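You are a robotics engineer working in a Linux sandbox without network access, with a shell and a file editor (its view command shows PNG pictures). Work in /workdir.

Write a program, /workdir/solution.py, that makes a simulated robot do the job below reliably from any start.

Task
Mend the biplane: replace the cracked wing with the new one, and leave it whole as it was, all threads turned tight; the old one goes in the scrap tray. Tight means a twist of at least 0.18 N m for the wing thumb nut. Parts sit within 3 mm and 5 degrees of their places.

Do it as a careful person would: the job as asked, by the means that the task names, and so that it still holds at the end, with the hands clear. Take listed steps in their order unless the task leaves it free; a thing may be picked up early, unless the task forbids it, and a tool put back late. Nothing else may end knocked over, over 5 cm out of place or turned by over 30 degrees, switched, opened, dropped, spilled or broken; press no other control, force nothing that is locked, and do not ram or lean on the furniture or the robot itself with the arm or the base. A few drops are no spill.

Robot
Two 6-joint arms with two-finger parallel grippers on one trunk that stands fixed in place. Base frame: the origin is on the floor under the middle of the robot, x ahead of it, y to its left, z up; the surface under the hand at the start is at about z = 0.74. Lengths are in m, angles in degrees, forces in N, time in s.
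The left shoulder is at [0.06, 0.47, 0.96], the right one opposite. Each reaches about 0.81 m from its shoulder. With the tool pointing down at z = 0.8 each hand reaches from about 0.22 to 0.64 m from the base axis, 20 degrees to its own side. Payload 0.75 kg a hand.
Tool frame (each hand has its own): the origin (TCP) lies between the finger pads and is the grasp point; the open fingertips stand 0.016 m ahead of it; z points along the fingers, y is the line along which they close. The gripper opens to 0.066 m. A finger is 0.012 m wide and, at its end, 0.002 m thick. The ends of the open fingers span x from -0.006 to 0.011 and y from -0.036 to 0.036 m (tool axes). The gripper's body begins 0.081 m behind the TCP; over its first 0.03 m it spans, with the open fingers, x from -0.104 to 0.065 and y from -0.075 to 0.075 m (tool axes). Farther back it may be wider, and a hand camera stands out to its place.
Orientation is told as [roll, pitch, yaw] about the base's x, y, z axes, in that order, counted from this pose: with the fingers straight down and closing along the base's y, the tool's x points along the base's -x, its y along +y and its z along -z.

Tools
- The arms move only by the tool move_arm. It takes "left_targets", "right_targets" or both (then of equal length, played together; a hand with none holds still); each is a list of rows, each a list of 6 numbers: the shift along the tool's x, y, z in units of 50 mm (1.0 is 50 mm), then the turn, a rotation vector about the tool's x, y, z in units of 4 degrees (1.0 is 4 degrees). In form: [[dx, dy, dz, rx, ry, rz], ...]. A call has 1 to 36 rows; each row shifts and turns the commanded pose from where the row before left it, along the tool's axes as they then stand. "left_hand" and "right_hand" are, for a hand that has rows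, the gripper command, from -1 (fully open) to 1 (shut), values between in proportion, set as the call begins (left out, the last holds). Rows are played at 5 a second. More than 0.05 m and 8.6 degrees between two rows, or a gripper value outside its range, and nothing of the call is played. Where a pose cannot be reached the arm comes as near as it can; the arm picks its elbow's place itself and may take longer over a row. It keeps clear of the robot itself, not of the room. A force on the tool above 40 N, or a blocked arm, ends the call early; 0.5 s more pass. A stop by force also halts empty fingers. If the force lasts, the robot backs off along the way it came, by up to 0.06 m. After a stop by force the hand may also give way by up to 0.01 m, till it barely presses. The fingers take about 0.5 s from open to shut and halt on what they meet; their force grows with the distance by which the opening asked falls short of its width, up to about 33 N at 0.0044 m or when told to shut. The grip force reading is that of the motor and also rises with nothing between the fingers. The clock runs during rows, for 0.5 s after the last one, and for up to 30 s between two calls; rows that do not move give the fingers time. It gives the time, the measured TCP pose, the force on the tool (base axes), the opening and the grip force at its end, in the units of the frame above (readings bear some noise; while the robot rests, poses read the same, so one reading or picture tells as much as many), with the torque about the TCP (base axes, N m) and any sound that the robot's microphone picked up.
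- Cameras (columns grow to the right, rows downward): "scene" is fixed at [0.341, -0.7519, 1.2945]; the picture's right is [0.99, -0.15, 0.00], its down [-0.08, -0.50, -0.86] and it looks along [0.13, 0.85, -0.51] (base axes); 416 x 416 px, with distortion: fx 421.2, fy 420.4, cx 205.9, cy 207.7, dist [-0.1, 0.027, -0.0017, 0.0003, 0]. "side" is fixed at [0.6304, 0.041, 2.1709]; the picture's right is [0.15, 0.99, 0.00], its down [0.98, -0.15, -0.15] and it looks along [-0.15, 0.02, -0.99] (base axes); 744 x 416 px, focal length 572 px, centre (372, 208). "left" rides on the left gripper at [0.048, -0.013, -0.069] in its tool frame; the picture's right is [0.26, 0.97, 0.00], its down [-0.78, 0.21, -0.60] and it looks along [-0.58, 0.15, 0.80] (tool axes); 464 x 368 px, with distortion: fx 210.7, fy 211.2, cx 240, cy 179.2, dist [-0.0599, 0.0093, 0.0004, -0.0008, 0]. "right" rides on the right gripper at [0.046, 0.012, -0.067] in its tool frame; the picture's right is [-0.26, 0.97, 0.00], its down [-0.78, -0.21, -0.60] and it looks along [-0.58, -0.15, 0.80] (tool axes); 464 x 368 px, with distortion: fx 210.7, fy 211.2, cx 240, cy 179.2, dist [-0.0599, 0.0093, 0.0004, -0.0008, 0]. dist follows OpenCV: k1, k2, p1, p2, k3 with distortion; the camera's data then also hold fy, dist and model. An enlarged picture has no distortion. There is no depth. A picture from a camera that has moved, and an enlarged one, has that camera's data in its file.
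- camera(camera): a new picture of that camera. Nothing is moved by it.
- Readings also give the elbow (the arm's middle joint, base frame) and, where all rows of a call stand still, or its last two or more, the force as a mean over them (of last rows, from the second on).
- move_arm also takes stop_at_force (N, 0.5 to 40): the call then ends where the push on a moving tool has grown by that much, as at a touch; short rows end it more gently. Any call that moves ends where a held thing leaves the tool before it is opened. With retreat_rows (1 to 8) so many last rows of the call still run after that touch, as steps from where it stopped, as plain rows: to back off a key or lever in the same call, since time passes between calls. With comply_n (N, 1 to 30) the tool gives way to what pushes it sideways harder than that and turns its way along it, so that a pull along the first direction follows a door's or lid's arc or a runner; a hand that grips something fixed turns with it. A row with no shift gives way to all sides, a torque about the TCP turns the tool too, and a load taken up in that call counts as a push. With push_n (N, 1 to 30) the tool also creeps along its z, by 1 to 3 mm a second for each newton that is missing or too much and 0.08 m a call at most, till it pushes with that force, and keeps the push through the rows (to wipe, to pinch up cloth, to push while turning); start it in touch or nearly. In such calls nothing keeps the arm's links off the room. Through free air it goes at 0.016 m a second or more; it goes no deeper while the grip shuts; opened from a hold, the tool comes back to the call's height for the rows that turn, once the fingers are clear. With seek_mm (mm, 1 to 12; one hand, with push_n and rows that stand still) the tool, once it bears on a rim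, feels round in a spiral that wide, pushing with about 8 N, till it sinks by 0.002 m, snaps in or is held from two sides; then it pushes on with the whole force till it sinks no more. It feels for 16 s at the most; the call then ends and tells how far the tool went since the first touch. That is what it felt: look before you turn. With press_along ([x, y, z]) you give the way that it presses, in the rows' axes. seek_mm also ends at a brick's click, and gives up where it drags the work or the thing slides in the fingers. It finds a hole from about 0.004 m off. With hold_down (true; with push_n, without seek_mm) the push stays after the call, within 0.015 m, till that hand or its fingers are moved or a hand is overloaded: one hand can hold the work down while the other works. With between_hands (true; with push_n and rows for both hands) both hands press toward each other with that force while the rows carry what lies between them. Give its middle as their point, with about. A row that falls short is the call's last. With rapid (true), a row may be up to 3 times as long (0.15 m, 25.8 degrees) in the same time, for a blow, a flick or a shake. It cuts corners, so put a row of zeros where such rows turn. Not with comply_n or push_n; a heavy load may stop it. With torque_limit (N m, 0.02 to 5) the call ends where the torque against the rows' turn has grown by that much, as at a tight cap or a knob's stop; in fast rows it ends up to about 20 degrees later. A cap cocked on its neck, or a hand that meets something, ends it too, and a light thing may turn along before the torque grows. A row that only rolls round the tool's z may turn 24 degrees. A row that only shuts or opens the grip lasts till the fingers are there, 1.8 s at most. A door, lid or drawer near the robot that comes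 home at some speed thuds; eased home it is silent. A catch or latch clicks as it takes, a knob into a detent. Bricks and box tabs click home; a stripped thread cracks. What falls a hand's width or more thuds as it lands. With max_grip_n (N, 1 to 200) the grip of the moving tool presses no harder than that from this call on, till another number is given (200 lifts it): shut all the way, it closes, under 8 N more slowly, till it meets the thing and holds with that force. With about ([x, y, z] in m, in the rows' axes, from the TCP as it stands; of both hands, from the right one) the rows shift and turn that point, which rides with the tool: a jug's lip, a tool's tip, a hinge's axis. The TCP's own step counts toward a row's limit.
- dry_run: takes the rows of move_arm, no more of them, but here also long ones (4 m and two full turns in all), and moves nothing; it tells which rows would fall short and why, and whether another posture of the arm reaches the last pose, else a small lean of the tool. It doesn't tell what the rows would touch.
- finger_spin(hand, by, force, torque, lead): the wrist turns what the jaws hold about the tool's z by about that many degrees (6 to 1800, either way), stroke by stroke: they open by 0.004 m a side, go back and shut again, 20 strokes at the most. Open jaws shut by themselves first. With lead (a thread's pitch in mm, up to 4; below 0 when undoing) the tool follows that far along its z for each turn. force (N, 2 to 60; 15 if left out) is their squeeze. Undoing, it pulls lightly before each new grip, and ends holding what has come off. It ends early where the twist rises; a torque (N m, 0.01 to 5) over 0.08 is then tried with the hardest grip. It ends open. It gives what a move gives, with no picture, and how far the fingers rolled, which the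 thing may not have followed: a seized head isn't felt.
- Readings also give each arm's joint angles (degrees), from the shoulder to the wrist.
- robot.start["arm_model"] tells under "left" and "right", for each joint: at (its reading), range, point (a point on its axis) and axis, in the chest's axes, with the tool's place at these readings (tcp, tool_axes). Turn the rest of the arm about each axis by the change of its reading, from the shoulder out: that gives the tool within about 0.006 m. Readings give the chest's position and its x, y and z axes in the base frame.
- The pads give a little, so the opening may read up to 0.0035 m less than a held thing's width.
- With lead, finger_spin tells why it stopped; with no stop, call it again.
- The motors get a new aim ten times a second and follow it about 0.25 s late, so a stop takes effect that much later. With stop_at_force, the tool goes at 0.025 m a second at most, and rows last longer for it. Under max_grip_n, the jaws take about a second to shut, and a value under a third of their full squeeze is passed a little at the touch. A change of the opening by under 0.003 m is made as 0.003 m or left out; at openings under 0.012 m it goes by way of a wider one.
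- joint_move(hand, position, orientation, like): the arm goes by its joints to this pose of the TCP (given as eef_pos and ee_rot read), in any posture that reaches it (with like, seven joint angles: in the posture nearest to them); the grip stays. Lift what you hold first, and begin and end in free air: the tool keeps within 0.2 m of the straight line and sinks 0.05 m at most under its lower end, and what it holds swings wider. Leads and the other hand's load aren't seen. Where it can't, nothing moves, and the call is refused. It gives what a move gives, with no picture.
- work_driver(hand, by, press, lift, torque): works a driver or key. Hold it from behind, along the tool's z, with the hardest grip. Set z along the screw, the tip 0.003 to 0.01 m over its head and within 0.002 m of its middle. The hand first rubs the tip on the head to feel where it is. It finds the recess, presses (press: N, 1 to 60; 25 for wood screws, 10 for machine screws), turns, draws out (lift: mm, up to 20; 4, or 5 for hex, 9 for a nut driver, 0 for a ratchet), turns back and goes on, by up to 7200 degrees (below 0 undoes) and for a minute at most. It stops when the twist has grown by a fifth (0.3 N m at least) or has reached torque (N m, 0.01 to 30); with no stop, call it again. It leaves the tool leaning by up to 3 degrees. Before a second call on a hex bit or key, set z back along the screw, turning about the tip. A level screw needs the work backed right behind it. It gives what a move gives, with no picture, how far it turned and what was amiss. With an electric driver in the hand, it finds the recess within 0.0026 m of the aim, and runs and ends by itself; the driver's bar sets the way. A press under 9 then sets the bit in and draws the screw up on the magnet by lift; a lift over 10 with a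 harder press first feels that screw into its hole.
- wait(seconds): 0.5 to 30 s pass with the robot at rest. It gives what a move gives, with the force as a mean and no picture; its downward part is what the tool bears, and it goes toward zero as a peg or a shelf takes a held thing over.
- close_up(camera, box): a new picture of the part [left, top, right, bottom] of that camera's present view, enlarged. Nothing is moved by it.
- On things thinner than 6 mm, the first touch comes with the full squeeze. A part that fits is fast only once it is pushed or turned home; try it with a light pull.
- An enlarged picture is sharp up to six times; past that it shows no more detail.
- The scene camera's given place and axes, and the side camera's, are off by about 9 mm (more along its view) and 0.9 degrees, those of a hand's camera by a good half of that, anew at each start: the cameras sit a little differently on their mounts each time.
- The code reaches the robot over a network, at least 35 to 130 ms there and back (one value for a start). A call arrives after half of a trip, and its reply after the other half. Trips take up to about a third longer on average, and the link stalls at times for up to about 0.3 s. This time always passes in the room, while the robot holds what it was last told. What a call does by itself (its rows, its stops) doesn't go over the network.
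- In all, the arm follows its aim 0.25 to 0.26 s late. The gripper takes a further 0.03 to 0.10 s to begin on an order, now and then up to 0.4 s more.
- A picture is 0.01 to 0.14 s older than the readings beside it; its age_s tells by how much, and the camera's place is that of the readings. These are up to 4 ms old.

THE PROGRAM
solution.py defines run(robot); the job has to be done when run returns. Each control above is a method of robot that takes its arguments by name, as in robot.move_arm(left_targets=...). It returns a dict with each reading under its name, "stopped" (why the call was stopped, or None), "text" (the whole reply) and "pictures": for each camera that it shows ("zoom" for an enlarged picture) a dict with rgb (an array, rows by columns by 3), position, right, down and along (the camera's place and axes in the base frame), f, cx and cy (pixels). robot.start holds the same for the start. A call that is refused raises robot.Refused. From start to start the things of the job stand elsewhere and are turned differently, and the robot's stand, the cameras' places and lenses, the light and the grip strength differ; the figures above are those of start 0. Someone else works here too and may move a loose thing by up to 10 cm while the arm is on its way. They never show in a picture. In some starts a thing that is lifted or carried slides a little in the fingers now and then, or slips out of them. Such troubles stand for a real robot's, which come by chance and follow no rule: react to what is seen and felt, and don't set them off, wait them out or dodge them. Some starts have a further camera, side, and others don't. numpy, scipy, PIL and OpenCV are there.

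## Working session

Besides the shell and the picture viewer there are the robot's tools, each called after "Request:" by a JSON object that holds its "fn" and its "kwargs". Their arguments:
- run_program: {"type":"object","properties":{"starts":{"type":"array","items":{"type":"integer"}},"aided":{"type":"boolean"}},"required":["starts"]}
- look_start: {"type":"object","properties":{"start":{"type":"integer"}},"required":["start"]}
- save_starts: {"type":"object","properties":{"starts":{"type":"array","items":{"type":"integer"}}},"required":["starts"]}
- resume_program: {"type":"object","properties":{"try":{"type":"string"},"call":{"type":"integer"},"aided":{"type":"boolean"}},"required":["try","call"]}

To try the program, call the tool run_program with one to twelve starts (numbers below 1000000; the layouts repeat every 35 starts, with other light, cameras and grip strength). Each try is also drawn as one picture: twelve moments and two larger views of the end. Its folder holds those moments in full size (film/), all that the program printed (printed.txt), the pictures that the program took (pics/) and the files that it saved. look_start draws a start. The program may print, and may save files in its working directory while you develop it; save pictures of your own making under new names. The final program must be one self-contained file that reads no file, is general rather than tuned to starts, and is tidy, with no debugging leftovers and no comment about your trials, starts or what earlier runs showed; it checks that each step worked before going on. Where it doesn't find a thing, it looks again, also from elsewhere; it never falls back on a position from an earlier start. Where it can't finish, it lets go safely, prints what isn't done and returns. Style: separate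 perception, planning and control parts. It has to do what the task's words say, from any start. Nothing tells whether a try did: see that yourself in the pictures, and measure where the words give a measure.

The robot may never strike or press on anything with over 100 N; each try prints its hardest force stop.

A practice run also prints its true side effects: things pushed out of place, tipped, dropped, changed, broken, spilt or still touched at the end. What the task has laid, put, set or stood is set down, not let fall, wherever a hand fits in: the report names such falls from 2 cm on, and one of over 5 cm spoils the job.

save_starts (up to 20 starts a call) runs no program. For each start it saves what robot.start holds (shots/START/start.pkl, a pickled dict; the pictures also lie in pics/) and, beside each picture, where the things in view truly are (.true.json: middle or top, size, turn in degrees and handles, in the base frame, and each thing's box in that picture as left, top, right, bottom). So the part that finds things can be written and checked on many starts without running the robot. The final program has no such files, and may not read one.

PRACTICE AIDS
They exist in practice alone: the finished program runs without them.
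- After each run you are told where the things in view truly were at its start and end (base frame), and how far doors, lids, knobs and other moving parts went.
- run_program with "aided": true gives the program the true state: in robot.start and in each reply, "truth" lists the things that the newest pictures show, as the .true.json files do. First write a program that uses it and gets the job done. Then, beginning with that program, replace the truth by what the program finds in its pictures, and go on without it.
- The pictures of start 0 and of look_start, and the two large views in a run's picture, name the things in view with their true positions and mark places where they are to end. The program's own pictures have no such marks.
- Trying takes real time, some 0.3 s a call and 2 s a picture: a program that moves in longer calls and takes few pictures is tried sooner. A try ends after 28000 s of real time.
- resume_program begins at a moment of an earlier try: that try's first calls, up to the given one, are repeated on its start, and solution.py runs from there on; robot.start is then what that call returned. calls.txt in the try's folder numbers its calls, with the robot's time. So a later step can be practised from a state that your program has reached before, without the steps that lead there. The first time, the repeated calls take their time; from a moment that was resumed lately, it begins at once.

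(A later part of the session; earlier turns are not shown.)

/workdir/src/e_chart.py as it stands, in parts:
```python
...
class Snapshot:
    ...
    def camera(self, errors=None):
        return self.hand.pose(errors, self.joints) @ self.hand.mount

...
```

```bash
cd /workdir; ls runs/054_start140/pics | tr '\n' ' ' | head -c 3500; echo; awk '{printf "%s:%s:%s ", $1, $2, substr($4,1,2)}' runs/054_start140/calls.txt | tail -c 5200; ls runs/054_start140/film
```

```text
000_left.json 000_left.png 000_right.json 000_right.png 000_scene.json 000_scene.png 000_side.json 000_side.png 005_right.json 005_right.png 007_right.json 007_right.png 010_right.json 010_right.png 012_right.json 012_right.png 015_left.json 015_left.png 017_left.json 017_left.png 020_left.json 020_left.png 022_left.json 022_left.png 025_left.json 025_left.png 029_left.json 029_left.png 035_right.json 035_right.png 041_left.json 041_left.png 044_left.json 044_left.png 046_left.json 046_left.png 059_left.json 059_left.png 075_left.json 075_left.png 083_left.json 083_left.png 101_left.json 101_left.png 109_left.json 109_left.png 118_left.json 118_left.png 136_left.json 136_left.png 144_left.json 144_left.png 148_left.json 148_left.png 154_left.json 154_left.png 157_left.json 157_left.png 160_left.json 160_left.png 171_left.json 171_left.png 173_left.json 173_left.png 175_left.json 175_left.png 178_left.json 178_left.png 184_left.json 184_left.png 187_left.json 187_left.png 189_left.json 189_left.png 200_left.json 200_left.png 202_left.json 202_left.png 204_left.json 204_left.png 206_left.json 206_left.png 210_left.json 210_left.png 215_left.json 215_left.png 218_left.json 218_left.png 220_left.json 220_left.png 225_left.json 225_left.png 227_left.json 227_left.png 229_left.json 229_left.png 231_left.json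 231_left.png 233_left.json 233_left.png 237_left.json 237_left.png 239_right.json 239_right.png 241_right.json 241_right.png 251_right.json 251_right.png 254_right.json 254_right.png 256_right.json 256_right.png 264_right.json 264_right.png 266_right.json 266_right.png 271_left.json 271_left.png 274_left.json 274_left.png 280_left.json 280_left.png 284_left.json 284_left.png 286_left.json 286_left.png 288_left.json 288_left.png 297_left.json 297_left.png 299_left.json 299_left.png 301_left.json 301_left.png 304_left.json 304_left.png 309_left.json 309_left.png 311_left.json 311_left.png 316_left.json 316_left.png 320_left.json 320_left.png 322_left.json 322_left.png 324_left.json 324_left.png 327_left.json 327_left.png 330_left.json 330_left.png 332_left.json 332_left.png 335_left.json 335_left.png 339_left.json 339_left.png 341_left.json 341_left.png 346_left.json 346_left.png 351_left.json 351_left.png 355_left.json 355_left.png 360_left.json 360_left.png 364_left.json 364_left.png 366_left.json 366_left.png 379_left.json 379_left.png 383_left.json 383_left.png 385_left.json 385_left.png 387_left.json 387_left.png 401_left.json 401_left.png 414_left.json 414_left.png 418_left.json 418_left.png 420_left.json 420_left.png 422_left.json 422_left.png 425_left.json 425_left.png 427_left.json 427_left.png 428_left.json 428_left.png 430_left.json 430_left.png 432_left.json 432_left.png 434_left.json 434_left.png 438_left.json 438_left.png 440_left.json 440_left.png 442_left.json 442_left.png 444_left.json 444_left.png 446_left.json 446_left.png 448_left.json 448_left.png 450_left.json 450_left.png 457_left.json 457_left.png 459_left.json 459_left.png 461_left.json 461_left.png 464_left.json 464_left.png 466_left.json 466_left.png 468_left.json 468_left.png 473_left.json 473_left.png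 476_left.json 476_left.png 481_left.json 481_left.png 492_left.json 492_left.png 494_left.json 494_left.png 496_left.json 496_left.png 499_left.json 499_left.png 501_left.json 501_left.png 505_left.json 505_left.png 510_left.json 510_left.png 512_left.json 512_left.png 514_left.json 514_left.png 519_left.json 519_left.png 521_left.json 521_left.png 523_left.json 52
 321:471.0:mo 322:471.0:ca 323:472.9:mo 324:473.0:ca 325:474.7:mo 326:475.7:mo 327:476.6:mo 328:477.6:mo 329:478.6:mo 330:479.5:mo 331:480.5:mo 332:481.7:mo 333:482.9:mo 334:484.4:mo 335:485.9:mo 336:486.0:ca 337:488.1:mo 338:490.4:mo 339:491.5:mo 340:491.6:ca 341:493.1:mo 342:493.1:ca 343:496.0:mo 344:496.1:ca 345:497.1:mo 346:498.1:mo 347:499.1:mo 348:500.1:mo 349:501.1:mo 350:502.0:mo 351:503.2:mo 352:504.2:mo 353:505.2:mo 354:506.2:mo 355:507.1:mo 356:508.1:mo 357:508.2:ca 358:509.2:mo 359:510.4:mo 360:511.4:mo 361:512.6:mo 362:513.6:mo 363:514.5:mo 364:515.5:mo 365:516.5:mo 366:517.5:mo 367:518.5:mo 368:519.4:mo 369:520.4:mo 370:520.5:ca 371:521.5:mo 372:522.5:mo 373:523.5:mo 374:523.5:ca 375:525.4:mo 376:525.4:ca 377:527.3:mo 378:527.3:ca 379:529.0:mo 380:529.0:ca 381:530.2:mo 382:530.3:ca 383:530.6:ca 384:532.5:mo 385:532.5:ca 386:534.3:mo 387:534.4:ca 388:535.6:mo 389:535.6:ca 390:536.7:mo 391:537.9:mo 392:538.9:mo 393:539.0:ca 394:540.9:mo 395:540.9:ca 396:542.7:mo 397:542.8:ca 398:544.0:mo 399:544.0:ca 400:545.3:mo 401:545.4:ca 402:547.3:mo 403:547.3:ca 404:549.1:mo 405:549.2:ca 406:550.2:mo 407:551.7:mo 408:553.1:mo 409:555.1:mo 410:559.3:mo 411:559.4:ca 412:563.8:mo 413:563.9:ca 414:568.6:mo 415:568.7:ca 416:571.5:mo 417:578.7:mo 418:578.8:ca 419:583.2:mo 420:583.3:ca 421:588.0:mo 422:588.1:ca 423:599.6:dr 424:603.6:mo 425:604.9:mo 426:605.0:ca 427:606.0:mo 428:608.4:mo 429:608.5:ca 430:609.5:mo 431:612.2:mo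 432:613.7:mo 433:615.3:mo 434:615.4:ca 435:617.6:mo 436:620.9:mo 437:622.6:mo 438:624.9:mo 439:625.8:mo 440:628.4:mo 441:630.0:mo 442:630.8:mo 443:632.6:mo 444:632.6:ca 445:637.3:mo 446:637.3:ca 447:641.5:mo 448:641.6:ca 449:655.1:mo 450:656.3:mo 451:656.4:ca 452:658.3:mo 453:658.3:ca 454:660.0:mo 455:661.5:mo 456:663.1:mo 457:663.1:ca 458:665.1:mo 459:667.7:mo 460:669.0:mo 461:669.1:ca 462:670.8:mo 463:670.8:ca 464:673.9:mo 465:674.0:ca 466:675.0:mo 467:676.2:mo 468:677.2:mo 469:678.4:mo 470:678.4:ca 471:680.3:mo 472:680.3:ca 473:682.1:mo 474:682.2:ca 475:684.0:mo 476:684.1:ca 477:685.9:mo 478:686.0:ca 479:687.6:mo 480:687.6:ca 481:688.6:mo 482:690.1:mo 483:691.5:mo 484:693.6:mo 485:697.8:mo 486:697.9:ca 487:702.4:mo 488:702.4:ca 489:706.8:mo 490:706.9:ca 491:709.5:mo 492:716.8:mo 493:716.9:ca 494:721.2:mo 495:721.3:ca 496:726.1:mo 497:726.1:ca 498:735.9:mo 499:742.9:mo 500:743.0:ca 501:747.6:mo 502:747.6:ca 503:752.2:mo 504:752.3:ca 505:762.0:mo 506:762.1:ca 507:766.7:mo 508:766.8:ca 509:771.3:mo 510:771.5:ca 511:781.3:dr 512:785.1:mo 513:786.3:mo 514:786.3:ca 515:787.3:mo 516:789.5:mo 517:789.6:ca 518:790.6:mo 519:793.1:mo 520:794.1:mo 521:795.6:mo 522:797.2:mo 523:797.2:ca 524:799.4:mo 525:802.7:mo 526:804.5:mo 527:806.7:mo 528:807.6:mo 529:810.0:mo 530:811.6:mo 531:812.4:mo 532:814.4:mo 533:814.4:ca 534:819.0:mo 535:819.1:ca 536:823.3:mo 537:823.3:ca 538:835.5:mo 539:836.7:mo 540:836.8:ca 541:838.6:mo 542:838.7:ca 543:840.3:mo 544:841.8:mo 545:843.5:mo 546:843.6:ca 547:845.6:mo 548:848.0:mo 549:849.1:mo 550:849.2:ca 551:851.6:mo 552:851.6:ca 553:856.1:mo 554:856.1:ca 555:858.2:mo 556:860.2:mo 557:862.8:mo 558:864.8:mo 559:864.9:ca 560:867.6:mo 561:868.5:mo 562:869.9:mo 563:870.9:mo 564:870.9:ca 565:873.3:mo 566:874.5:mo 567:874.6:ca 568:876.4:mo 569:876.5:ca 570:878.1:mo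 571:879.1:mo 572:880.0:mo 573:881.5:mo 574:883.1:mo 575:883.2:ca 576:885.2:mo 577:887.9:mo 578:889.1:mo 579:889.2:ca 580:890.9:mo 581:891.0:ca 582:894.1:mo 583:894.1:ca 584:895.1:mo 585:896.3:mo 586:897.3:mo 587:898.5:mo 588:899.5:mo 589:899.5:ca 590:901.4:mo 591:901.4:ca 592:903.2:mo 593:903.3:ca 594:905.1:mo 595:905.1:ca 596:907.0:mo 597:907.0:ca 598:908.7:mo 599:908.7:ca 600:909.7:mo 601:911.1:mo 602:911.2:ca 603:912.7:mo 604:915.7:mo 605:917.1:mo 606:917.1:ca 607:919.0:mo 608:919.1:ca 609:920.7:mo 610:921.7:mo 611:922.9:mo 612:924.4:mo 613:924.5:ca 614:926.8:mo 615:930.0:mo 616:931.4:mo 617:931.5:ca 618:933.4:mo 619:933.5:ca 620:935.1:mo 621:935.2:ca 622:936.6:mo 623:937.5:mo 624:937.6:ca 625:939.5:mo 626:939.6:ca 627:941.4:mo 628:941.5:ca 629:942.7:mo 630:944.4:mo 631:945.6:mo 632:946.6:mo 633:949.9:mo 634:950.0:ca 635:951.4:mo 636:952.9:mo 637:954.1:mo 638:957.5:mo 639:958.6:mo 640:959.8:mo 641:963.2:mo 642:963.2:ca 643:964.4:mo 644:965.4:mo 645:966.3:mo 646:967.3:mo 647:968.3:mo 648:969.4:mo 649:972.8:mo 650:974.0:mo 651:975.0:mo 652:978.3:mo 653:978.4:ca 654:979.5:mo 655:980.6:mo 656:984.0:mo 657:985.2:mo 658:986.2:mo 659:989.6:mo 660:989.7:ca 661:990.8:mo 662:992.0:mo 663:995.3:mo 664:996.5:mo 665:997.5:mo 666:1000.8:mo 667:1000.9:ca 668:1002.0:mo 669:1003.2:mo 670:1007.0:mo 671:1008.1:mo 672:1009.1:mo 673:1012.5:mo 674:1012.5:ca 675:1014.1:mo 676:1015.3:mo 677:1023.2:mo 678:1029.5:mo 679:1030.7:mo 680:1031.5:mo 681:1034.9:mo 682:1034.9:ca 683:1036.1:mo 684:1037.2:mo 685:1045.3:mo 686:1046.5:mo 687:1047.8:mo 688:1048.6:mo 689:1049.4:mo 690:1050.1:mo 691:1050.9:mo 692:1051.7:mo 693:1052.8:mo 694:1053.8:mo 695:1056.0:mo 696:1056.0:ca 697:1057.7:mo 698:1058.8:mo 699:1059.6:mo 700:1060.4:mo 701:1061.2:mo 702:1061.9:mo 703:1062.7:mo 704:1063.5:mo 705:1064.2:mo 706:1065.0:mo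 707:1065.8:mo 708:1066.5:mo 709:1067.7:mo 710:1068.7:mo 711:1070.0:mo 712:1071.8:mo 713:1076.5:mo 714:1076.5:ca 715:1078.5:mo 716:1081.9:mo 00_0s.png
01_41s.png
02_83s.png
03_119s.png
04_167s.png
05_233s.png
06_366s.png
07_502s.png
08_668s.png
09_787s.png
10_927s.png
11_1082s.png
```

```bash
cd /workdir; cat src/f_eyes.py src/d_map.py src/l_scout.py
```

```text
# =============================================================================
# Perception: finding the things in snapshots
# =============================================================================

FREE_SPREAD = [0.02] * 3 + [0.08] * 3
HELD_SPREAD = [0.004, 0.002, 0.004, 0.015, 0.03, 0.1]
SLID_SPREAD = [0.01, 0.003, 0.01, 0.1, 0.1, 0.1]


class Eyes:
    """Keeps the map in step with what the hands' cameras show."""

    def __init__(self, kit, world):
        self.kit, self.world = kit, world

    def screen(self, shot, but=()):
        """Mark what the hand and the known things hide in a snapshot."""
        others = [apply(self.world.seen_in(shot, thing), solid)
                  for thing in self.world.known if thing not in but for solid in thing.shape.solids]
        shot.view.screen_off(shot.own_solids() + others)

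    def fit_near(self, shot, shape, guess, radius):
        """The fit of a shape that lies within `radius` of a guess."""
        if radius > 5 * MM:
            step = max(radius / 8, 2 * MM)
            shifts = grid(radius, step, (-2 * step, 0, 2 * step))
            guess = search_edges(shot.view, shape, guess, shifts, np.arange(-8, 9, 2), step)
        guess = search_edges(shot.view, shape, guess, grid(3 * MM, MM), shape.fine_yaws(), 1.5 * MM)
        return fit_edges(shot.view, shape, guess, FREE_SPREAD, reaches=(6, 4, 2.5, 2, 2))

    def take_in(self, shot, thing, fit):
        if thing.shape.symmetry < 90:
            self.world.loosen(thing, 0.0, thing.shape.symmetry)
        if self.world.update(shot, thing, fit, most_surprise=25):
            return True
        self.world.loosen(thing.carrier or thing, 0.02, 10.0)
        self.world.loosen(thing, 0.0, 2.0)
        return self.world.update(shot, thing, fit, most_surprise=60)

    def sight(self, shot, thing):
        """Measure a thing that is about where the map has it; tells whether it was there, and lies as it did."""
        self.screen(shot, but=[thing])
        guess = self.world.seen_in(shot, thing)
        if len(shown_edges(shot.view, thing.shape, guess)) < 30:
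            return False
        for radius in (0.0, 0.016):
            fit = self.fit_near(shot, thing.shape, guess, radius)
            if fit.good:
                return self.take_in(shot, thing, fit)
        trace("no sight", thing.name, fit.matched, round(fit.share, 2))  #DEV
        return False

    def rise_of(self, shot, thing):
        """How far a thing is above its level; None if too little of it shows."""
        self.screen(shot, but=[thing])
        fit = self.fit_near(shot, thing.shape, self.world.seen_in(shot, thing), 0.0)
        trace("rise of", thing.name, fit.matched, ((shot.camera() @ fit.placed)[2, 3] - thing.level) * 1000)  #DEV
        return (shot.camera() @ fit.placed)[2, 3] - thing.level if fit.matched >= 30 else None

    def top_wing(self):
        wings = [wing for wing in self.kit.wings if wing.carrier]
        return wings[-1] if wings else None

    def sight_plane(self, shot):
        nut = self.kit.nut
        free_nut = nut if nut.carrier and nut is not shot.load else None
        return any([self.sight(shot, thing) for thing in (self.top_wing(), self.kit.plane, free_nut) if thing])

    def sight_any(self, shot, thing):
        """Measure a thing; a mounted part goes by the plane."""
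        if thing is self.kit.plane or thing.carrier:
            return self.sight_plane(shot)
        return self.sight(shot, thing)

    def sight_load(self, shot):
        """Measure how the held part sits in the fingers; tells whether that could be seen."""
        hand, view = shot.hand, shot.view
        shape, prior = hand.load.shape, inverse(hand.mount) @ hand.load_pose
        view.screen_off(shot.fingers)
        slides = np.array([(x, 0, z) for x in np.arange(-10, 10.5, 1.25) for z in np.arange(-12, 6.5, 1.5)]) * MM
        trials = [(np.zeros((1, 3)), 0, 0, HELD_SPREAD)]
        trials += [(slides, pitch, 0, HELD_SPREAD) for pitch in (0, 4, -4, 8, -8, 14, -14)]
        trials += [(slides, pitch, roll, SLID_SPREAD) for pitch in (0, 12, -12) for roll in (10, -10)]
        for shifts, pitch, roll, spread in trials:
            tipped = prior @ turn("x", roll) @ turn("y", pitch)
            guess = search_edges(view, shape, tipped, shifts, shape.fine_yaws(), 1.5 * MM)
            fit = fit_edges(view, shape, guess, spread, tipped, reaches=(6, 4, 2.5, 2, 2))
            if fit.good:
                trace("load", hand.load.name, fit.matched, round(fit.share, 2), to_vector(inverse(prior) @ fit.placed) * S6)  #DEV
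                hand.load_pose = shot.load_pose = hand.mount @ fit.placed
                return True
        trace("no load sight", hand.load.name, fit.matched, round(fit.share, 2))  #DEV
        return False

    def group(self, thing):
        """The loose thing that this is or is mounted on, all that moves with it, and what marks it from afar."""
        root = thing.carrier or thing
        if root is self.kit.plane:
            return root, [root] + self.kit.mounted(), self.top_wing() or root
        return root, [root], root

    def guesses(self, shots, thing):
        """The places of a level thing that its colour suggests, the likeliest first."""
        _, group, mark = self.group(thing)
        found = []
        for shot in shots:
            self.screen(shot, but=group)
            found += find_patches(shot.chart(mark.level + mark.shape.patch_height), mark.shape)
        return [flat(x, y, mark.level, yaw) for _, x, y, yaw in sorted(found, reverse=True)]

    def best_fit(self, shot, shape, place, radius):
        """The fit of a shape near a pose, either way round."""
        flips = (0, 180) if shape.symmetry == 360 else (0,)
        starts = [inverse(shot.camera()) @ place @ turn("z", flip) for flip in flips]
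        return max((self.fit_near(shot, shape, start, radius) for start in starts), key=lambda fit: fit.share)

    def rough_fit(self, shot, shape, guess):
        """The best fit of a shape round a guess that may be off in its distance and, for a wing, along its span."""
        fits, to_camera = [], shot.camera()[:3, 3] - guess[:3, 3]
        for nearer, slide in product((0.0, 0.08, -0.08), (0.0, 0.025, -0.025) if isinstance(shape, Wing) else (0.0,)):
            fits.append(self.best_fit(shot, shape, shift(*nearer * to_camera) @ guess @ shift(x=slide), 0.016))
            if fits[-1].share > 0.8:
                break
        return max(fits, key=lambda fit: fit.share)

    def is_another(self, place, mark):
        """Whether something of the same colour is known to be at this very place."""
        others = [thing for thing in self.world.known if thing is not mark and thing.shape.paint == mark.shape.paint]
        return any(norm(self.world.place(thing)[:3, 3] - place[:3, 3]) < 6 * MM
                   for thing in others if thing is not self.kit.plane)

    def locate(self, shot, thing):
        """Find a level thing anywhere in a snapshot and enter it in the map; tells whether it was found."""
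        root, group, mark = self.group(thing)
        before, was_known = self.world.place(root), root in self.world.known
        for guess in self.guesses([shot], thing):
            self.screen(shot, but=group)
            fit = self.rough_fit(shot, mark.shape, guess)
            place = shot.camera() @ fit.placed
            trace("guess", mark.name, guess[:3, 3] * 1000, fit.matched, round(fit.share, 2))  #DEV
            if not fit.good or self.is_another(place, mark):
                continue
            if mark is not root:
                place = self.facing(shot, fit.placed) @ inverse(self.world.offset(mark))
            self.world.put(root, place, 0.1, 30.0)
            twist = nearest_turn(self.world.seen_in(shot, mark), fit.placed, mark.shape.symmetry)
            fit.placed = fit.placed @ turn("z", twist)
            if self.world.update(shot, mark, fit, most_surprise=60):
                return True
            self.world.put(root, before)
            if not was_known:
                self.world.forget(root)
        return False

    def sharpen(self, shots, part, guess):
        """The pose of a wing that lies face up, level or not, by its edges; the guess itself if they do not show."""
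        best, most = guess, 0
        for shot in shots if part in self.kit.wings and guess[2, 2] > 0.8 else ():
            self.screen(shot)
            fit = self.fit_near(shot, part.shape, inverse(shot.camera()) @ guess, 6 * MM)
            if fit.good and fit.matched > most:
                best, most = shot.camera() @ fit.placed, fit.matched
        trace("sharpen", most, difference(best, guess) * S6)  #DEV
        return best

    def on_stud(self, place):
        """Whether a part with this pose has the stud through its hole."""
        return norm(place[:2, 3] - self.world.place(self.kit.plane)[:2, 3]) < 6 * MM

    def enter_if_level(self, shots, part, guess):
        """Enter a part near a guess if it lies level and face up, loose or on the stud; tells whether it does."""
        if guess[2, 2] < 0.9:
            return False
        places = []
        for shot in shots:
            self.screen(shot)
            fit = self.best_fit(shot, part.shape, flat(*guess[:3, 3], yaw_of(guess)), 6 * MM)
            places += [shot.camera() @ fit.placed] * bool(fit.good)
        if not places:
            return False
        place = places[0] @ turn("z", nearest_turn(self.world.place(part), places[0], part.shape.symmetry))
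        on_stud, plane = self.on_stud(place), self.world.place(self.kit.plane)
        levels = [floor + part.height for floor in part.floors if floor < TRAY_RIM]
        levels = [part.seat] + [part.gate] * (part is self.kit.nut) if on_stud else levels
        height, tilt = np.median([(other[2, 3], tilt_of(other)) for other in places], 0)
        level = min(levels, key=lambda z: abs(z - height))
        trace("level?", part.name, len(places), place[:3, 3] * 1000, round(height * 1000, 1), round(tilt, 1), "on stud", on_stud)  #DEV
        if tilt > (4.0 if part in self.kit.wings else 10.0) or abs(level - height) > (3.5 * MM if on_stud else 5 * MM):
            return False
        part.level, part.carrier = level, self.kit.plane if on_stud else None
        if on_stud:
            self.world.put(part, turn("z", yaw_of(inverse(plane) @ place)), 0.3 * MM, 5.0)
        else:
            self.world.put(part, place, 0.005, 5.0)
        return True

    def facing(self, shot, wing):
        """The pose of a mounted wing, turned so that its y points to the plane's tail."""
        plane, drop = self.kit.plane, shift(z=self.kit.plane.level - self.top_wing().level)
        shot.view.screen_off(shot.own_solids() + [apply(wing, solid) for solid in self.top_wing().shape.solids])
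        options = [wing @ turn("z", flip) for flip in (0, 180)]
        fits = [self.fit_near(shot, plane.shape, option @ drop, 0.0) for option in options]
        trace("facing", [(f.matched, round(f.share, 2)) for f in fits])  #DEV
        return shot.camera() @ options[int(np.argmax([fit.matched * (fit.share + 0.1) for fit in fits]))]

    def table_heights(self, shots):
        for shot in shots:
            self.screen(shot)
        return chart_heights([shot.chart(TABLE) for shot in shots])


def nearest_turn(wanted, actual, symmetry):
    """The multiple of `symmetry` by which to turn a pose about its z so that it comes nearest to another."""
    twist = yaw_of(inverse(actual) @ wanted)
    return twist - wrap(twist, symmetry)


# =============================================================================
# Perception: where the things are, and how far the arms' readings are off
# =============================================================================

SIDES = ("left", "right")
ARM_DOUBT = np.r_[np.radians([0.7, 1.0, 1.2, 2.0, 2.0, 2.0]), [0.0008] * 3, np.radians([0.5, 0.5, 0.5])]
SIGHTING_NOISE = np.r_[[0.00025] * 3, np.radians([0.15, 0.15, 0.1])]
DRIFT_PER_METRE = 0.25


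class Map:
    """A Kalman filter over the errors of both arms and the places (x, y, yaw) of the things.

    The place of a mounted part counts from the thing that carries it.
    """

    def __init__(self, things):
        self.slots = {side: np.arange(12) + 12 * k for k, side in enumerate(SIDES)}
        self.slots.update({thing: np.arange(3) + 24 + 3 * k for k, thing in enumerate(things)})
        self.state = np.zeros(24 + 3 * len(things))
        self.covariance = np.diag(np.r_[ARM_DOUBT, ARM_DOUBT, np.zeros(3 * len(things))] ** 2)
        self.known, self.last_seen_from = [], {}

    def arm_errors(self, side):
        return self.state[self.slots[side]]

    def put(self, thing, place, doubt=0.03, yaw_doubt=15.0):
        """Enter a thing, forgetting what was known of it."""
        slot = self.slots[thing]
        self.state[slot] = place[0, 3], place[1, 3], np.radians(yaw_of(place))
        self.covariance[slot, :] = self.covariance[:, slot] = 0
        self.loosen(thing, doubt, yaw_doubt)
        if thing not in self.known:
            self.known.append(thing)

    def forget(self, thing):
        if thing in self.known:
            self.known.remove(thing)

    def lose(self, thing, last_place):
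        """Take a thing out, keeping only which way it last pointed."""
        self.put(thing, last_place)
        self.forget(thing)

    def loosen(self, thing, doubt, yaw_doubt):
        """The thing may have shifted and turned by about this much."""
        slot = self.slots[thing]
        self.covariance[slot, slot] += np.array([doubt, doubt, np.radians(yaw_doubt)]) ** 2

    def doubt_arms(self):
        """What has been learnt of the arms' errors may be wrong."""
        for side in SIDES:
            self.covariance[self.slots[side], self.slots[side]] += ARM_DOUBT ** 2

    def offset(self, thing, state=None):
        x, y, yaw = (self.state if state is None else state)[self.slots[thing]]
        return flat(x, y, 0.0, np.degrees(yaw))

    def place(self, thing, state=None):
        base = self.offset(thing.carrier, state) if thing.carrier else np.eye(4)
        return base @ self.offset(thing, state) @ shift(z=thing.level)

    def seen_in(self, shot, thing, state=None):
        """The thing's pose in the frame of the camera that took a snapshot."""
        state = self.state if state is None else state
        return inverse(shot.camera(state[self.slots[shot.side]])) @ self.place(thing, state)

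    def drift(self, shot):
        """An arm's errors change as it goes to another posture."""
        arm, here = self.slots[shot.side], shot.camera(np.zeros(12))
        way = difference(here, self.last_seen_from.get(shot.side, here))
        self.last_seen_from[shot.side] = here
        self.covariance[arm, arm] += (ARM_DOUBT * DRIFT_PER_METRE * (norm(way[:3]) + 0.1 * norm(way[3:]))) ** 2

    def update(self, shot, thing, fit, most_surprise):
        """Take in a sighting of a level thing, unless it is too far from what was expected."""
        self.drift(shot)
        noise = np.linalg.inv(fit.information + np.eye(6)) + np.diag(SIGHTING_NOISE ** 2)
        involved = np.concatenate([self.slots[key] for key in (shot.side, thing, thing.carrier) if key])

        def miss(state):
            return to_vector(inverse(fit.placed) @ self.seen_in(shot, thing, state))

        state = self.state
        for _ in range(3):
            error, jacobian = miss(state), np.zeros((6, len(state)))
            for k in involved:
                jacobian[:, k] = (miss(state + 1e-6 * np.eye(len(state))[k]) - error) / 1e-6
            innovation = -error - jacobian @ (self.state - state)
            spread = jacobian @ self.covariance @ jacobian.T + noise
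            gain = self.covariance @ jacobian.T @ np.linalg.inv(spread)
            state = self.state + gain @ innovation
        surprise = innovation @ np.linalg.solve(spread, innovation)
        trace("update", thing.name, fit.matched, round(fit.share, 2), innovation * S6, round(surprise, 1))  #DEV
        if surprise > most_surprise:
            return False
        self.state, self.covariance = state, self.covariance - gain @ spread @ gain.T
        return True


# =============================================================================
# Control: looking round
# =============================================================================

LOOKOUT = TABLE + 0.33
VIEW_MARGIN = 3.0  # keeps the elbow bent: a stretched arm places its camera badly


class Scout:
    """Takes the hands' cameras to where they show what is looked for."""

    def __init__(self, hands, eyes):
        self.hands, self.eyes, self.world = hands, eyes, eyes.world

    def nearer_hand(self, place):
        return min(self.hands, key=lambda hand: hand.radius(place[:3, 3]))

    def lookout(self, hand, ahead, inward, lean):
        x, y, _ = hand.arm.shoulder
        return down(x + ahead, y - hand.sign * inward, LOOKOUT, 0.0, lean)

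    def rest(self, hand):
        goal = self.lookout(hand, 0.24, 0.0, 0.0)
        if norm(hand.miss(goal)[:3]) > 0.03:
            hand.travel(goal, LOOKOUT)

    def clear_for(self, hand):
        for other in self.hands:
            if other is not hand:
                self.rest(other)

    def tour(self, hand):
        """Snapshots of the hand's half of the table."""
        self.clear_for(hand)
        shots = []
        for view in ((0.22, 0.37, 8), (0.25, 0.37, -22), (0.25, 0.0, -22), (0.22, 0.0, 8)):
            hand.travel(self.lookout(hand, *view), LOOKOUT)
            shots.append(Snapshot(hand))
        return shots

    def look_over(self, hand, place, roll=0.0):
        """A snapshot of a place from above; a hand that holds something looks past it."""
        self.clear_for(hand)
        x, y, z = place[:3, 3]
        height = LOOKOUT if hand.load else np.clip(z + 0.2, TRANSIT + 0.02, LOOKOUT)
        over = down(x, y, height, bearing(hand.outward(place[:3, 3])) + roll)
        hand.travel(hand.within_reach(over @ hand.aside(0.2 if hand.load else 0.0), VIEW_MARGIN), height)
        return Snapshot(hand)

    def search(self, thing, shots):
        """Look closely at each place where the snapshots suggest the thing; tells whether it was found."""
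        tried = []
        for guess in self.eyes.guesses(shots, thing):
            if len(tried) < 4 and all(norm(guess[:2, 3] - place[:2, 3]) > 0.06 for place in tried):
                tried.append(guess)
                looker = self.nearer_hand(guess)
                rolls = 0.0, 50.0 * looker.sign
                if any(self.eyes.locate(self.look_over(looker, guess, roll), thing) for roll in rolls):
                    return True
        return False

    def find(self, thing, last_place, hand):
        """Find the plane or the tray anew: round its last place first, then all over the table."""
        if any(self.eyes.locate(self.look_over(hand, last_place, roll), thing) for roll in (0.0, 70.0, -70.0)):
            return
        lookers = sorted(self.hands, key=lambda other: other is not hand)
        if not any(self.search(thing, self.tour(looker)) for looker in lookers):
            raise Setback(f"the {thing.name} is nowhere to be seen")

    def confirm(self, hand, thing):
        """Measure a thing from above."""
        place = self.world.place(thing)
        if not any(self.eyes.sight_any(self.look_over(hand, place, roll), thing) for roll in (0.0, -40.0 * hand.sign)):
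            raise Lost(thing, place)

    def glance(self, hand, thing):
        """Measure what the hand holds, and a thing if enough of it shows; gives the snapshot if it did."""
        shot = Snapshot(hand)
        if hand.load:
            self.eyes.sight_load(shot)
        return shot if self.eyes.sight_any(shot, thing) else None

    def check(self, hand, thing):
        """Measure a thing that has to show from where the hand is."""
        shot = self.glance(hand, thing)
        if not shot:
            raise Lost(thing, self.world.place(thing))
        return shot
```

```bash
cd /workdir; cat > tmp/mo.py <<'E'
import sys,cv2,numpy as np
d=sys.argv[1];ns=sys.argv[2].split(',');cols=int(sys.argv[3]) if len(sys.argv)>3 else 4
import glob
ims=[]
for n in ns:
    f=glob.glob(f'runs/{d}/pics/{int(n):03d}_*.png')[0]
    im=cv2.imread(f);im=cv2.resize(im,(400,317),interpolation=cv2.INTER_AREA);cv2.putText(im,n,(5,20),0,0.7,(0,255,0),2);ims.append(im)
while len(ims)%cols: ims.append(ims[0]*0)
cv2.imwrite('tmp/a.png',np.vstack([np.hstack(ims[i:i+cols]) for i in range(0,len(ims),cols)]))
E
python3 tmp/mo.py 054_start140 311,320,324,327,330,335,339,341,346,351,355,360,364,366,379,383
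```

```text
(no output)
```

View /workdir/tmp/a.png

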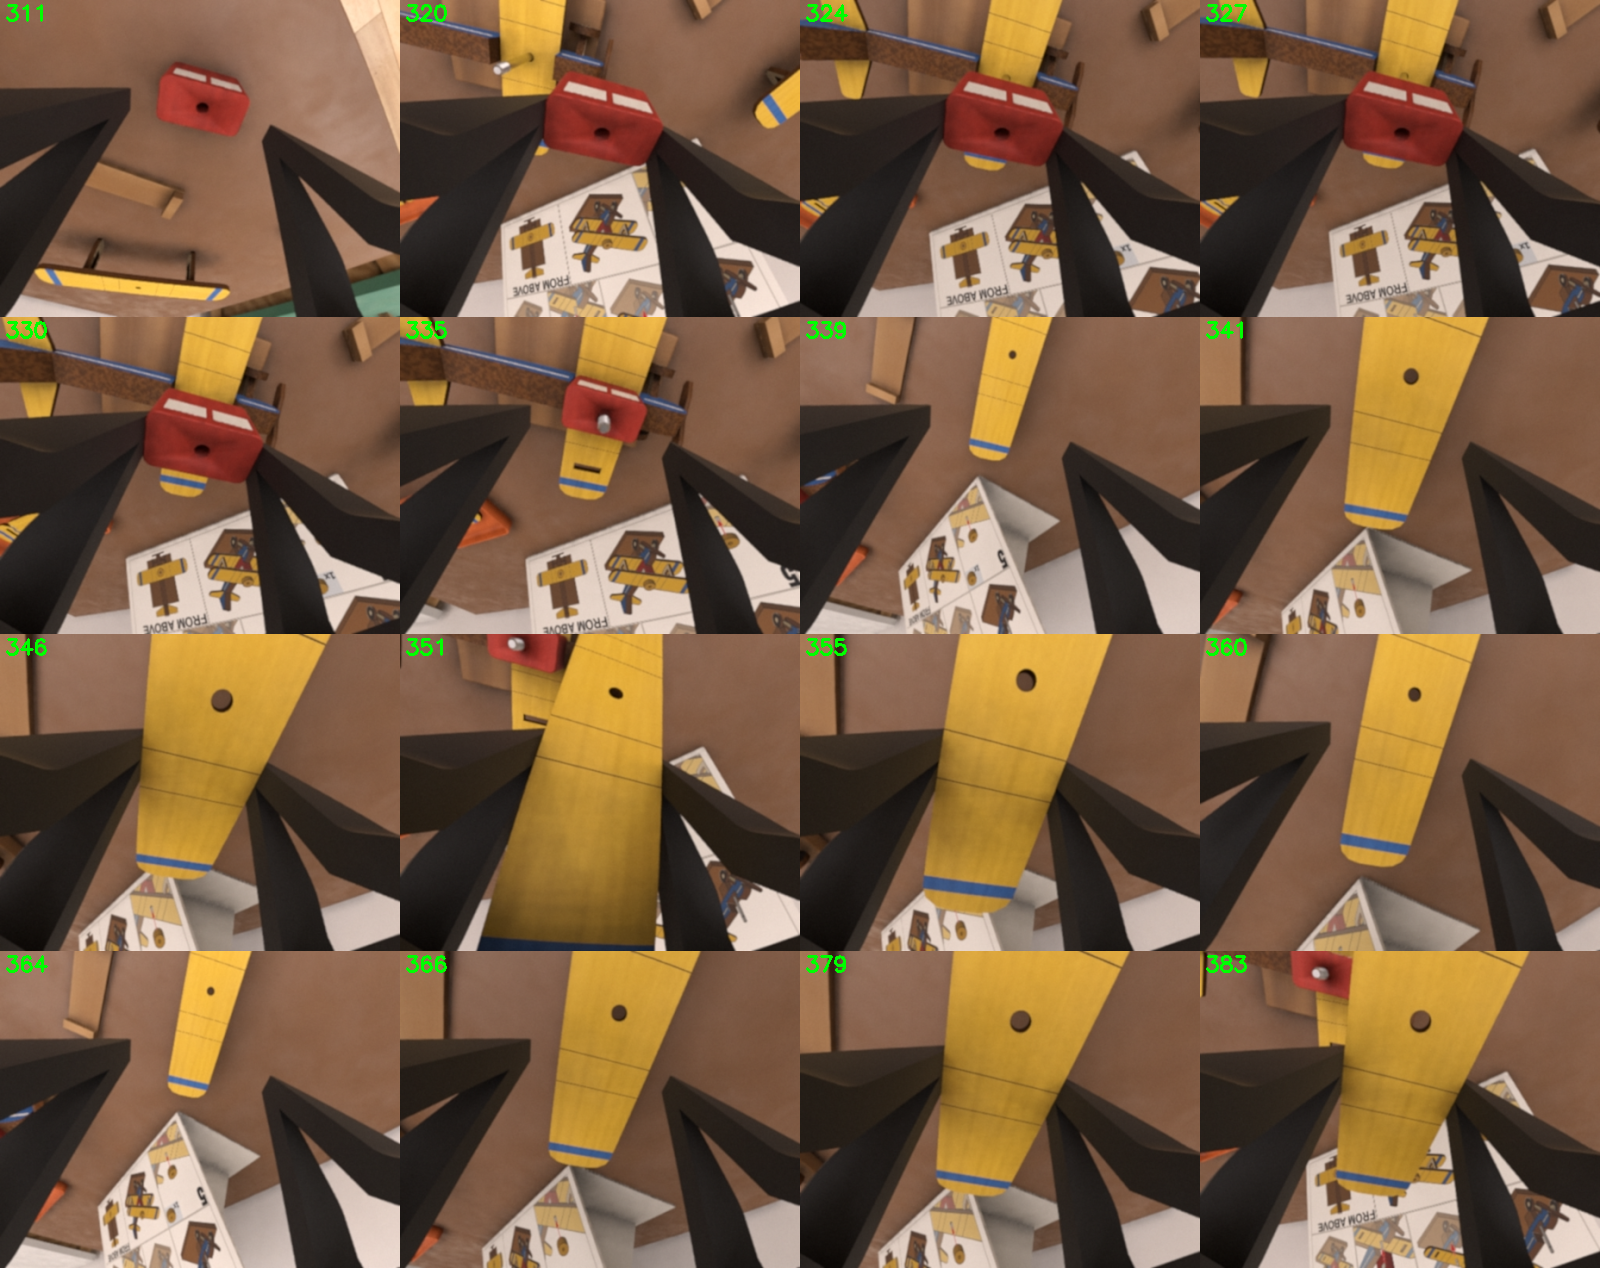

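```bash
cd /workdir; python3 tmp/mo.py 054_start140 401,418,422,428,434,440,446,450,457,459,461,464,466,468,473,476
```

```text
(no output)
```

View /workdir/tmp/a.png

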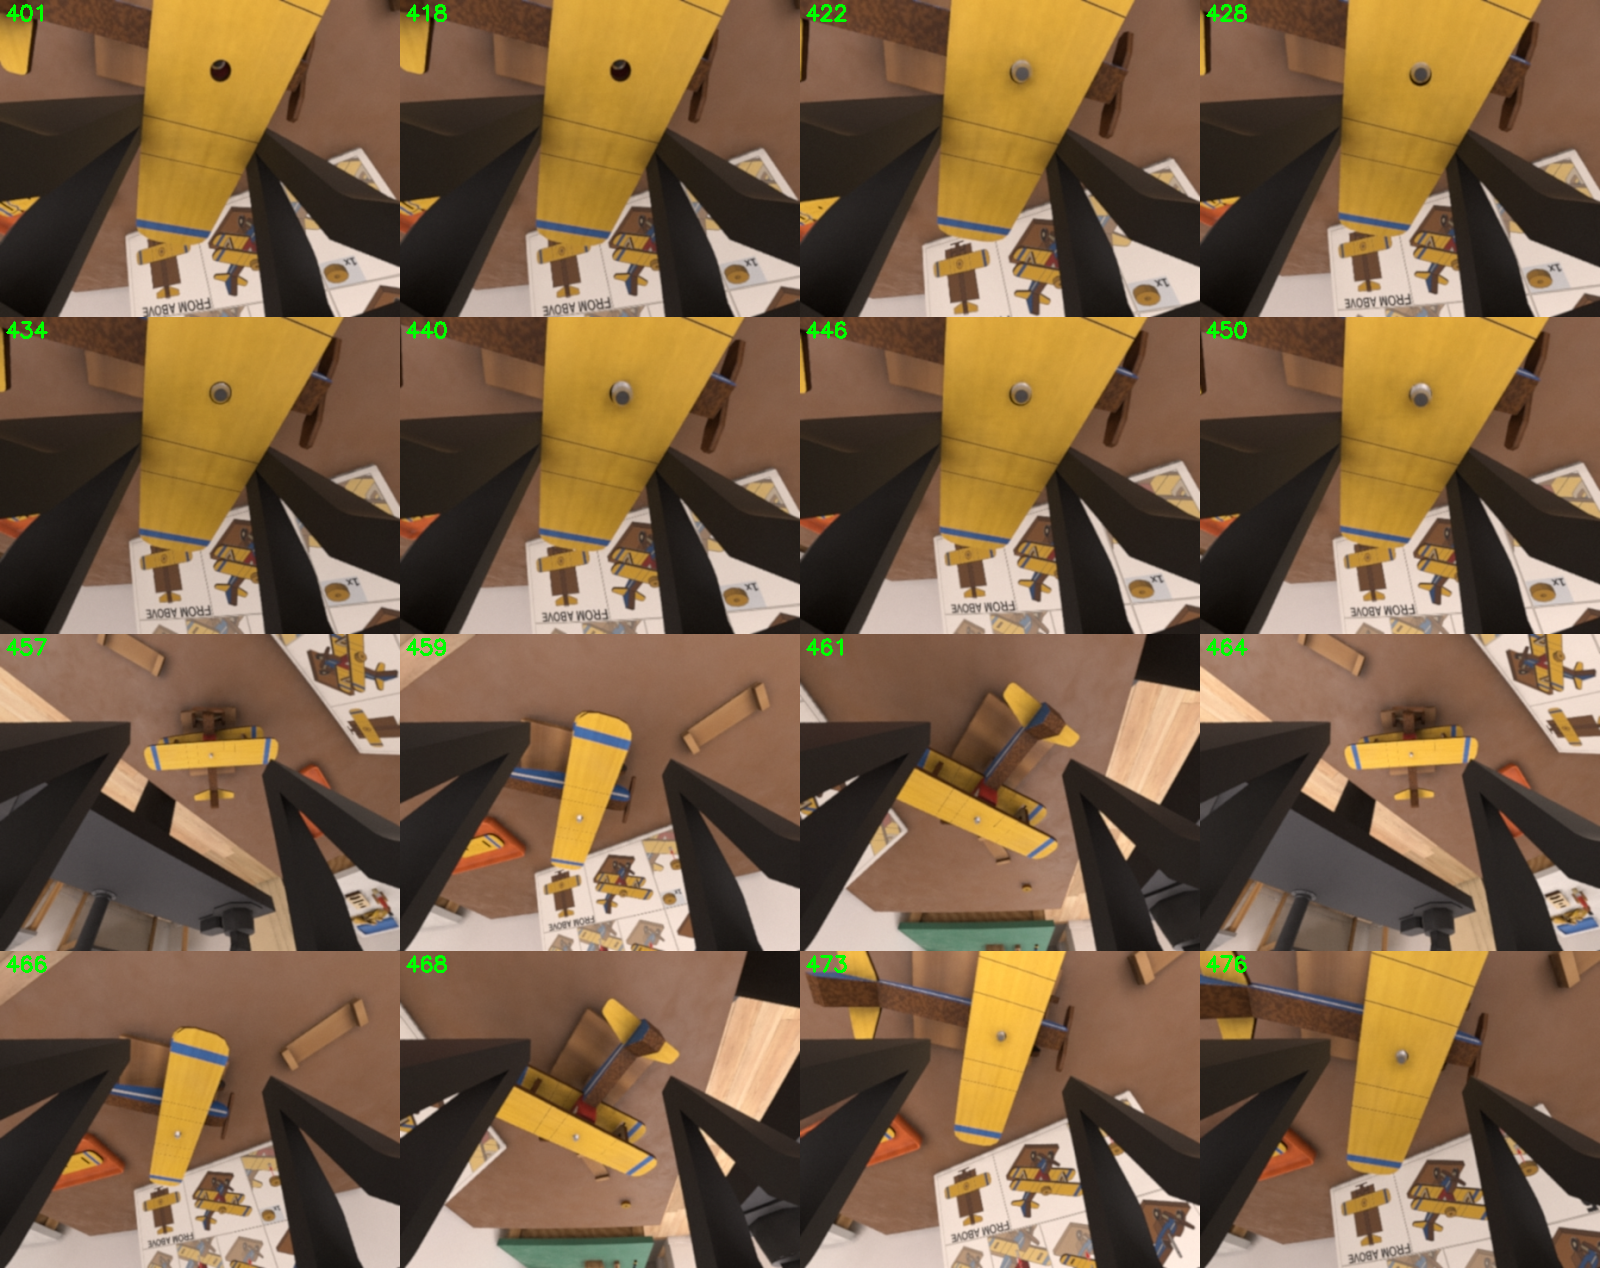

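```bash
cd /workdir; cp solution.py old/solution_054.py; cat > solution.py <<'E'
def run(robot):
    seen = {}
    for cam in ("left", "side", "scene"):
        try:
            r = robot.camera(camera=cam)
        except robot.Refused:
            continue
        for t in r.get("truth") or []:
            seen[t["name"]] = t
    for n, t in seen.items():
        if "centre" in t and any(k in n for k in ("wing", "cabin", "fusel")):
            print(n, t["centre"], t["yaw"], t["tilt"], t["foot_top_z"])
    print({k: v for k, v in robot.start.items() if k.startswith("left_")})
E
```

```text
(no output)
```

Request:
{"fn": "resume_program", "kwargs": {"try": "054_start140", "call": 404, "aided": true}}

```text
start 140: the program ran to its end; ended at 549 s after 3 calls; force stops 0; side effects: plane upper is still touched; picture: runs/055_start140/film.png
truly, at the start (base frame, m): biplane fuselage middle [0.451, 0.126, 0.799], turned 140.0 degrees; new wing middle [0.472, 0.361, 0.757], turned -72.0 degrees; red cabin block middle [0.473, 0.152, 0.822], turned 140.0 degrees; upper wing middle [0.473, 0.152, 0.822], turned 140.0 degrees; wing thumb nut middle [0.473, 0.152, 0.852], turned 140.0 degrees; cracked wing middle [0.473, 0.152, 0.801], turned 140.0 degrees; scrap tray top [0.55, -0.2, 0.744], turned -90.0 degrees; scrap tray middle [0.55, -0.2, 0.751], turned -90.0 degrees; wing rest middle [0.472, 0.361, 0.747], turned -72.0 degrees
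truly, at the end (base frame, m): biplane fuselage middle [0.45, 0.133, 0.799], turned 142.0 degrees; new wing middle [0.471, 0.159, 0.801], turned 145.0 degrees; red cabin block middle [0.47, 0.159, 0.822], turned 142.0 degrees; upper wing middle [0.471, 0.159, 0.828], turned 141.0 degrees; wing thumb nut middle [0.4, 0.554, 0.746], turned 29.0 degrees; cracked wing middle [0.554, -0.199, 0.747], turned -90.0 degrees; scrap tray top [0.552, -0.2, 0.744], turned -90.0 degrees; wing rest middle [0.473, 0.361, 0.747], turned -72.0 degrees; leaflet middle [0.776, 0.101, 0.873], turned -82.0 degrees; scrap tray middle [0.552, -0.2, 0.751], turned -90.0 degrees
biplane fuselage [0.45, 0.133, 0.799] 142.0 0 [0.74, 0.858]
new wing [0.471, 0.159, 0.801] 145.0 1 [0.797, 0.805]
red cabin block [0.47, 0.159, 0.822] 142.0 1 [0.804, 0.84]
upper wing [0.471, 0.159, 0.828] 141.0 1 [0.803, 0.854]
wing thumb nut [0.4, 0.554, 0.746] 29.0 0 [0.74, 0.753]
cracked wing [0.554, -0.199, 0.747] -90.0 180 [0.744, 0.75]
wing rest [0.473, 0.361, 0.747] -72.0 0 [0.74, 0.754]
{'left_eef_pos': [0.4916, 0.1356, 0.8511], 'left_ee_rot': [-1.9, -9.8, -36.8], 'left_ft_force': [-8.8, 7.1, 4.1], 'left_torque': [-0.13, -0.01, 0.02], 'left_width': 0.0432, 'left_finger_force': 32.4, 'left_joint angles': [37.1, 38.4, 0.0, 73.2, 2.2, 58.7, -0.9], 'left_elbow': [0.2461, 0.33, 1.1579]}
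```

```bash
cd /workdir; ls runs/054_start140/pics | grep png | awk -F_ '$1>476{printf "%s ", $1}'; python3 tmp/mo.py 054_start140 481,492,496,501,505,510,514,519,523,525,527,529,531,533,535,537 2>&1 | tail -1
```

```text
481 492 494 496 499 501 505 510 512 514 519 521 523 525 527 529 535 537 540 543 545 547 550 553 555 557 559 561 565 569 575 585 587 589 593 595 599 603 605 607 612 617 620 622 629 633 635 637 643 645 647 649 651 653 656 660 662 667 672 674 676 679 681 683 689 697 709 716 723 730 739 753 771 IndexError: list index out of range
```

```bash
cd /workdir; python3 tmp/mo.py 054_start140 481,492,496,501,505,510,514,519,523,529,535,540,555,565,569,575; cp tmp/a.png tmp/b.png;  python3 tmp/mo.py 054_start140 585,589,593,595,599,603,605,607,612,617,620,622,629,637,645,653
```

```text
(no output)
```

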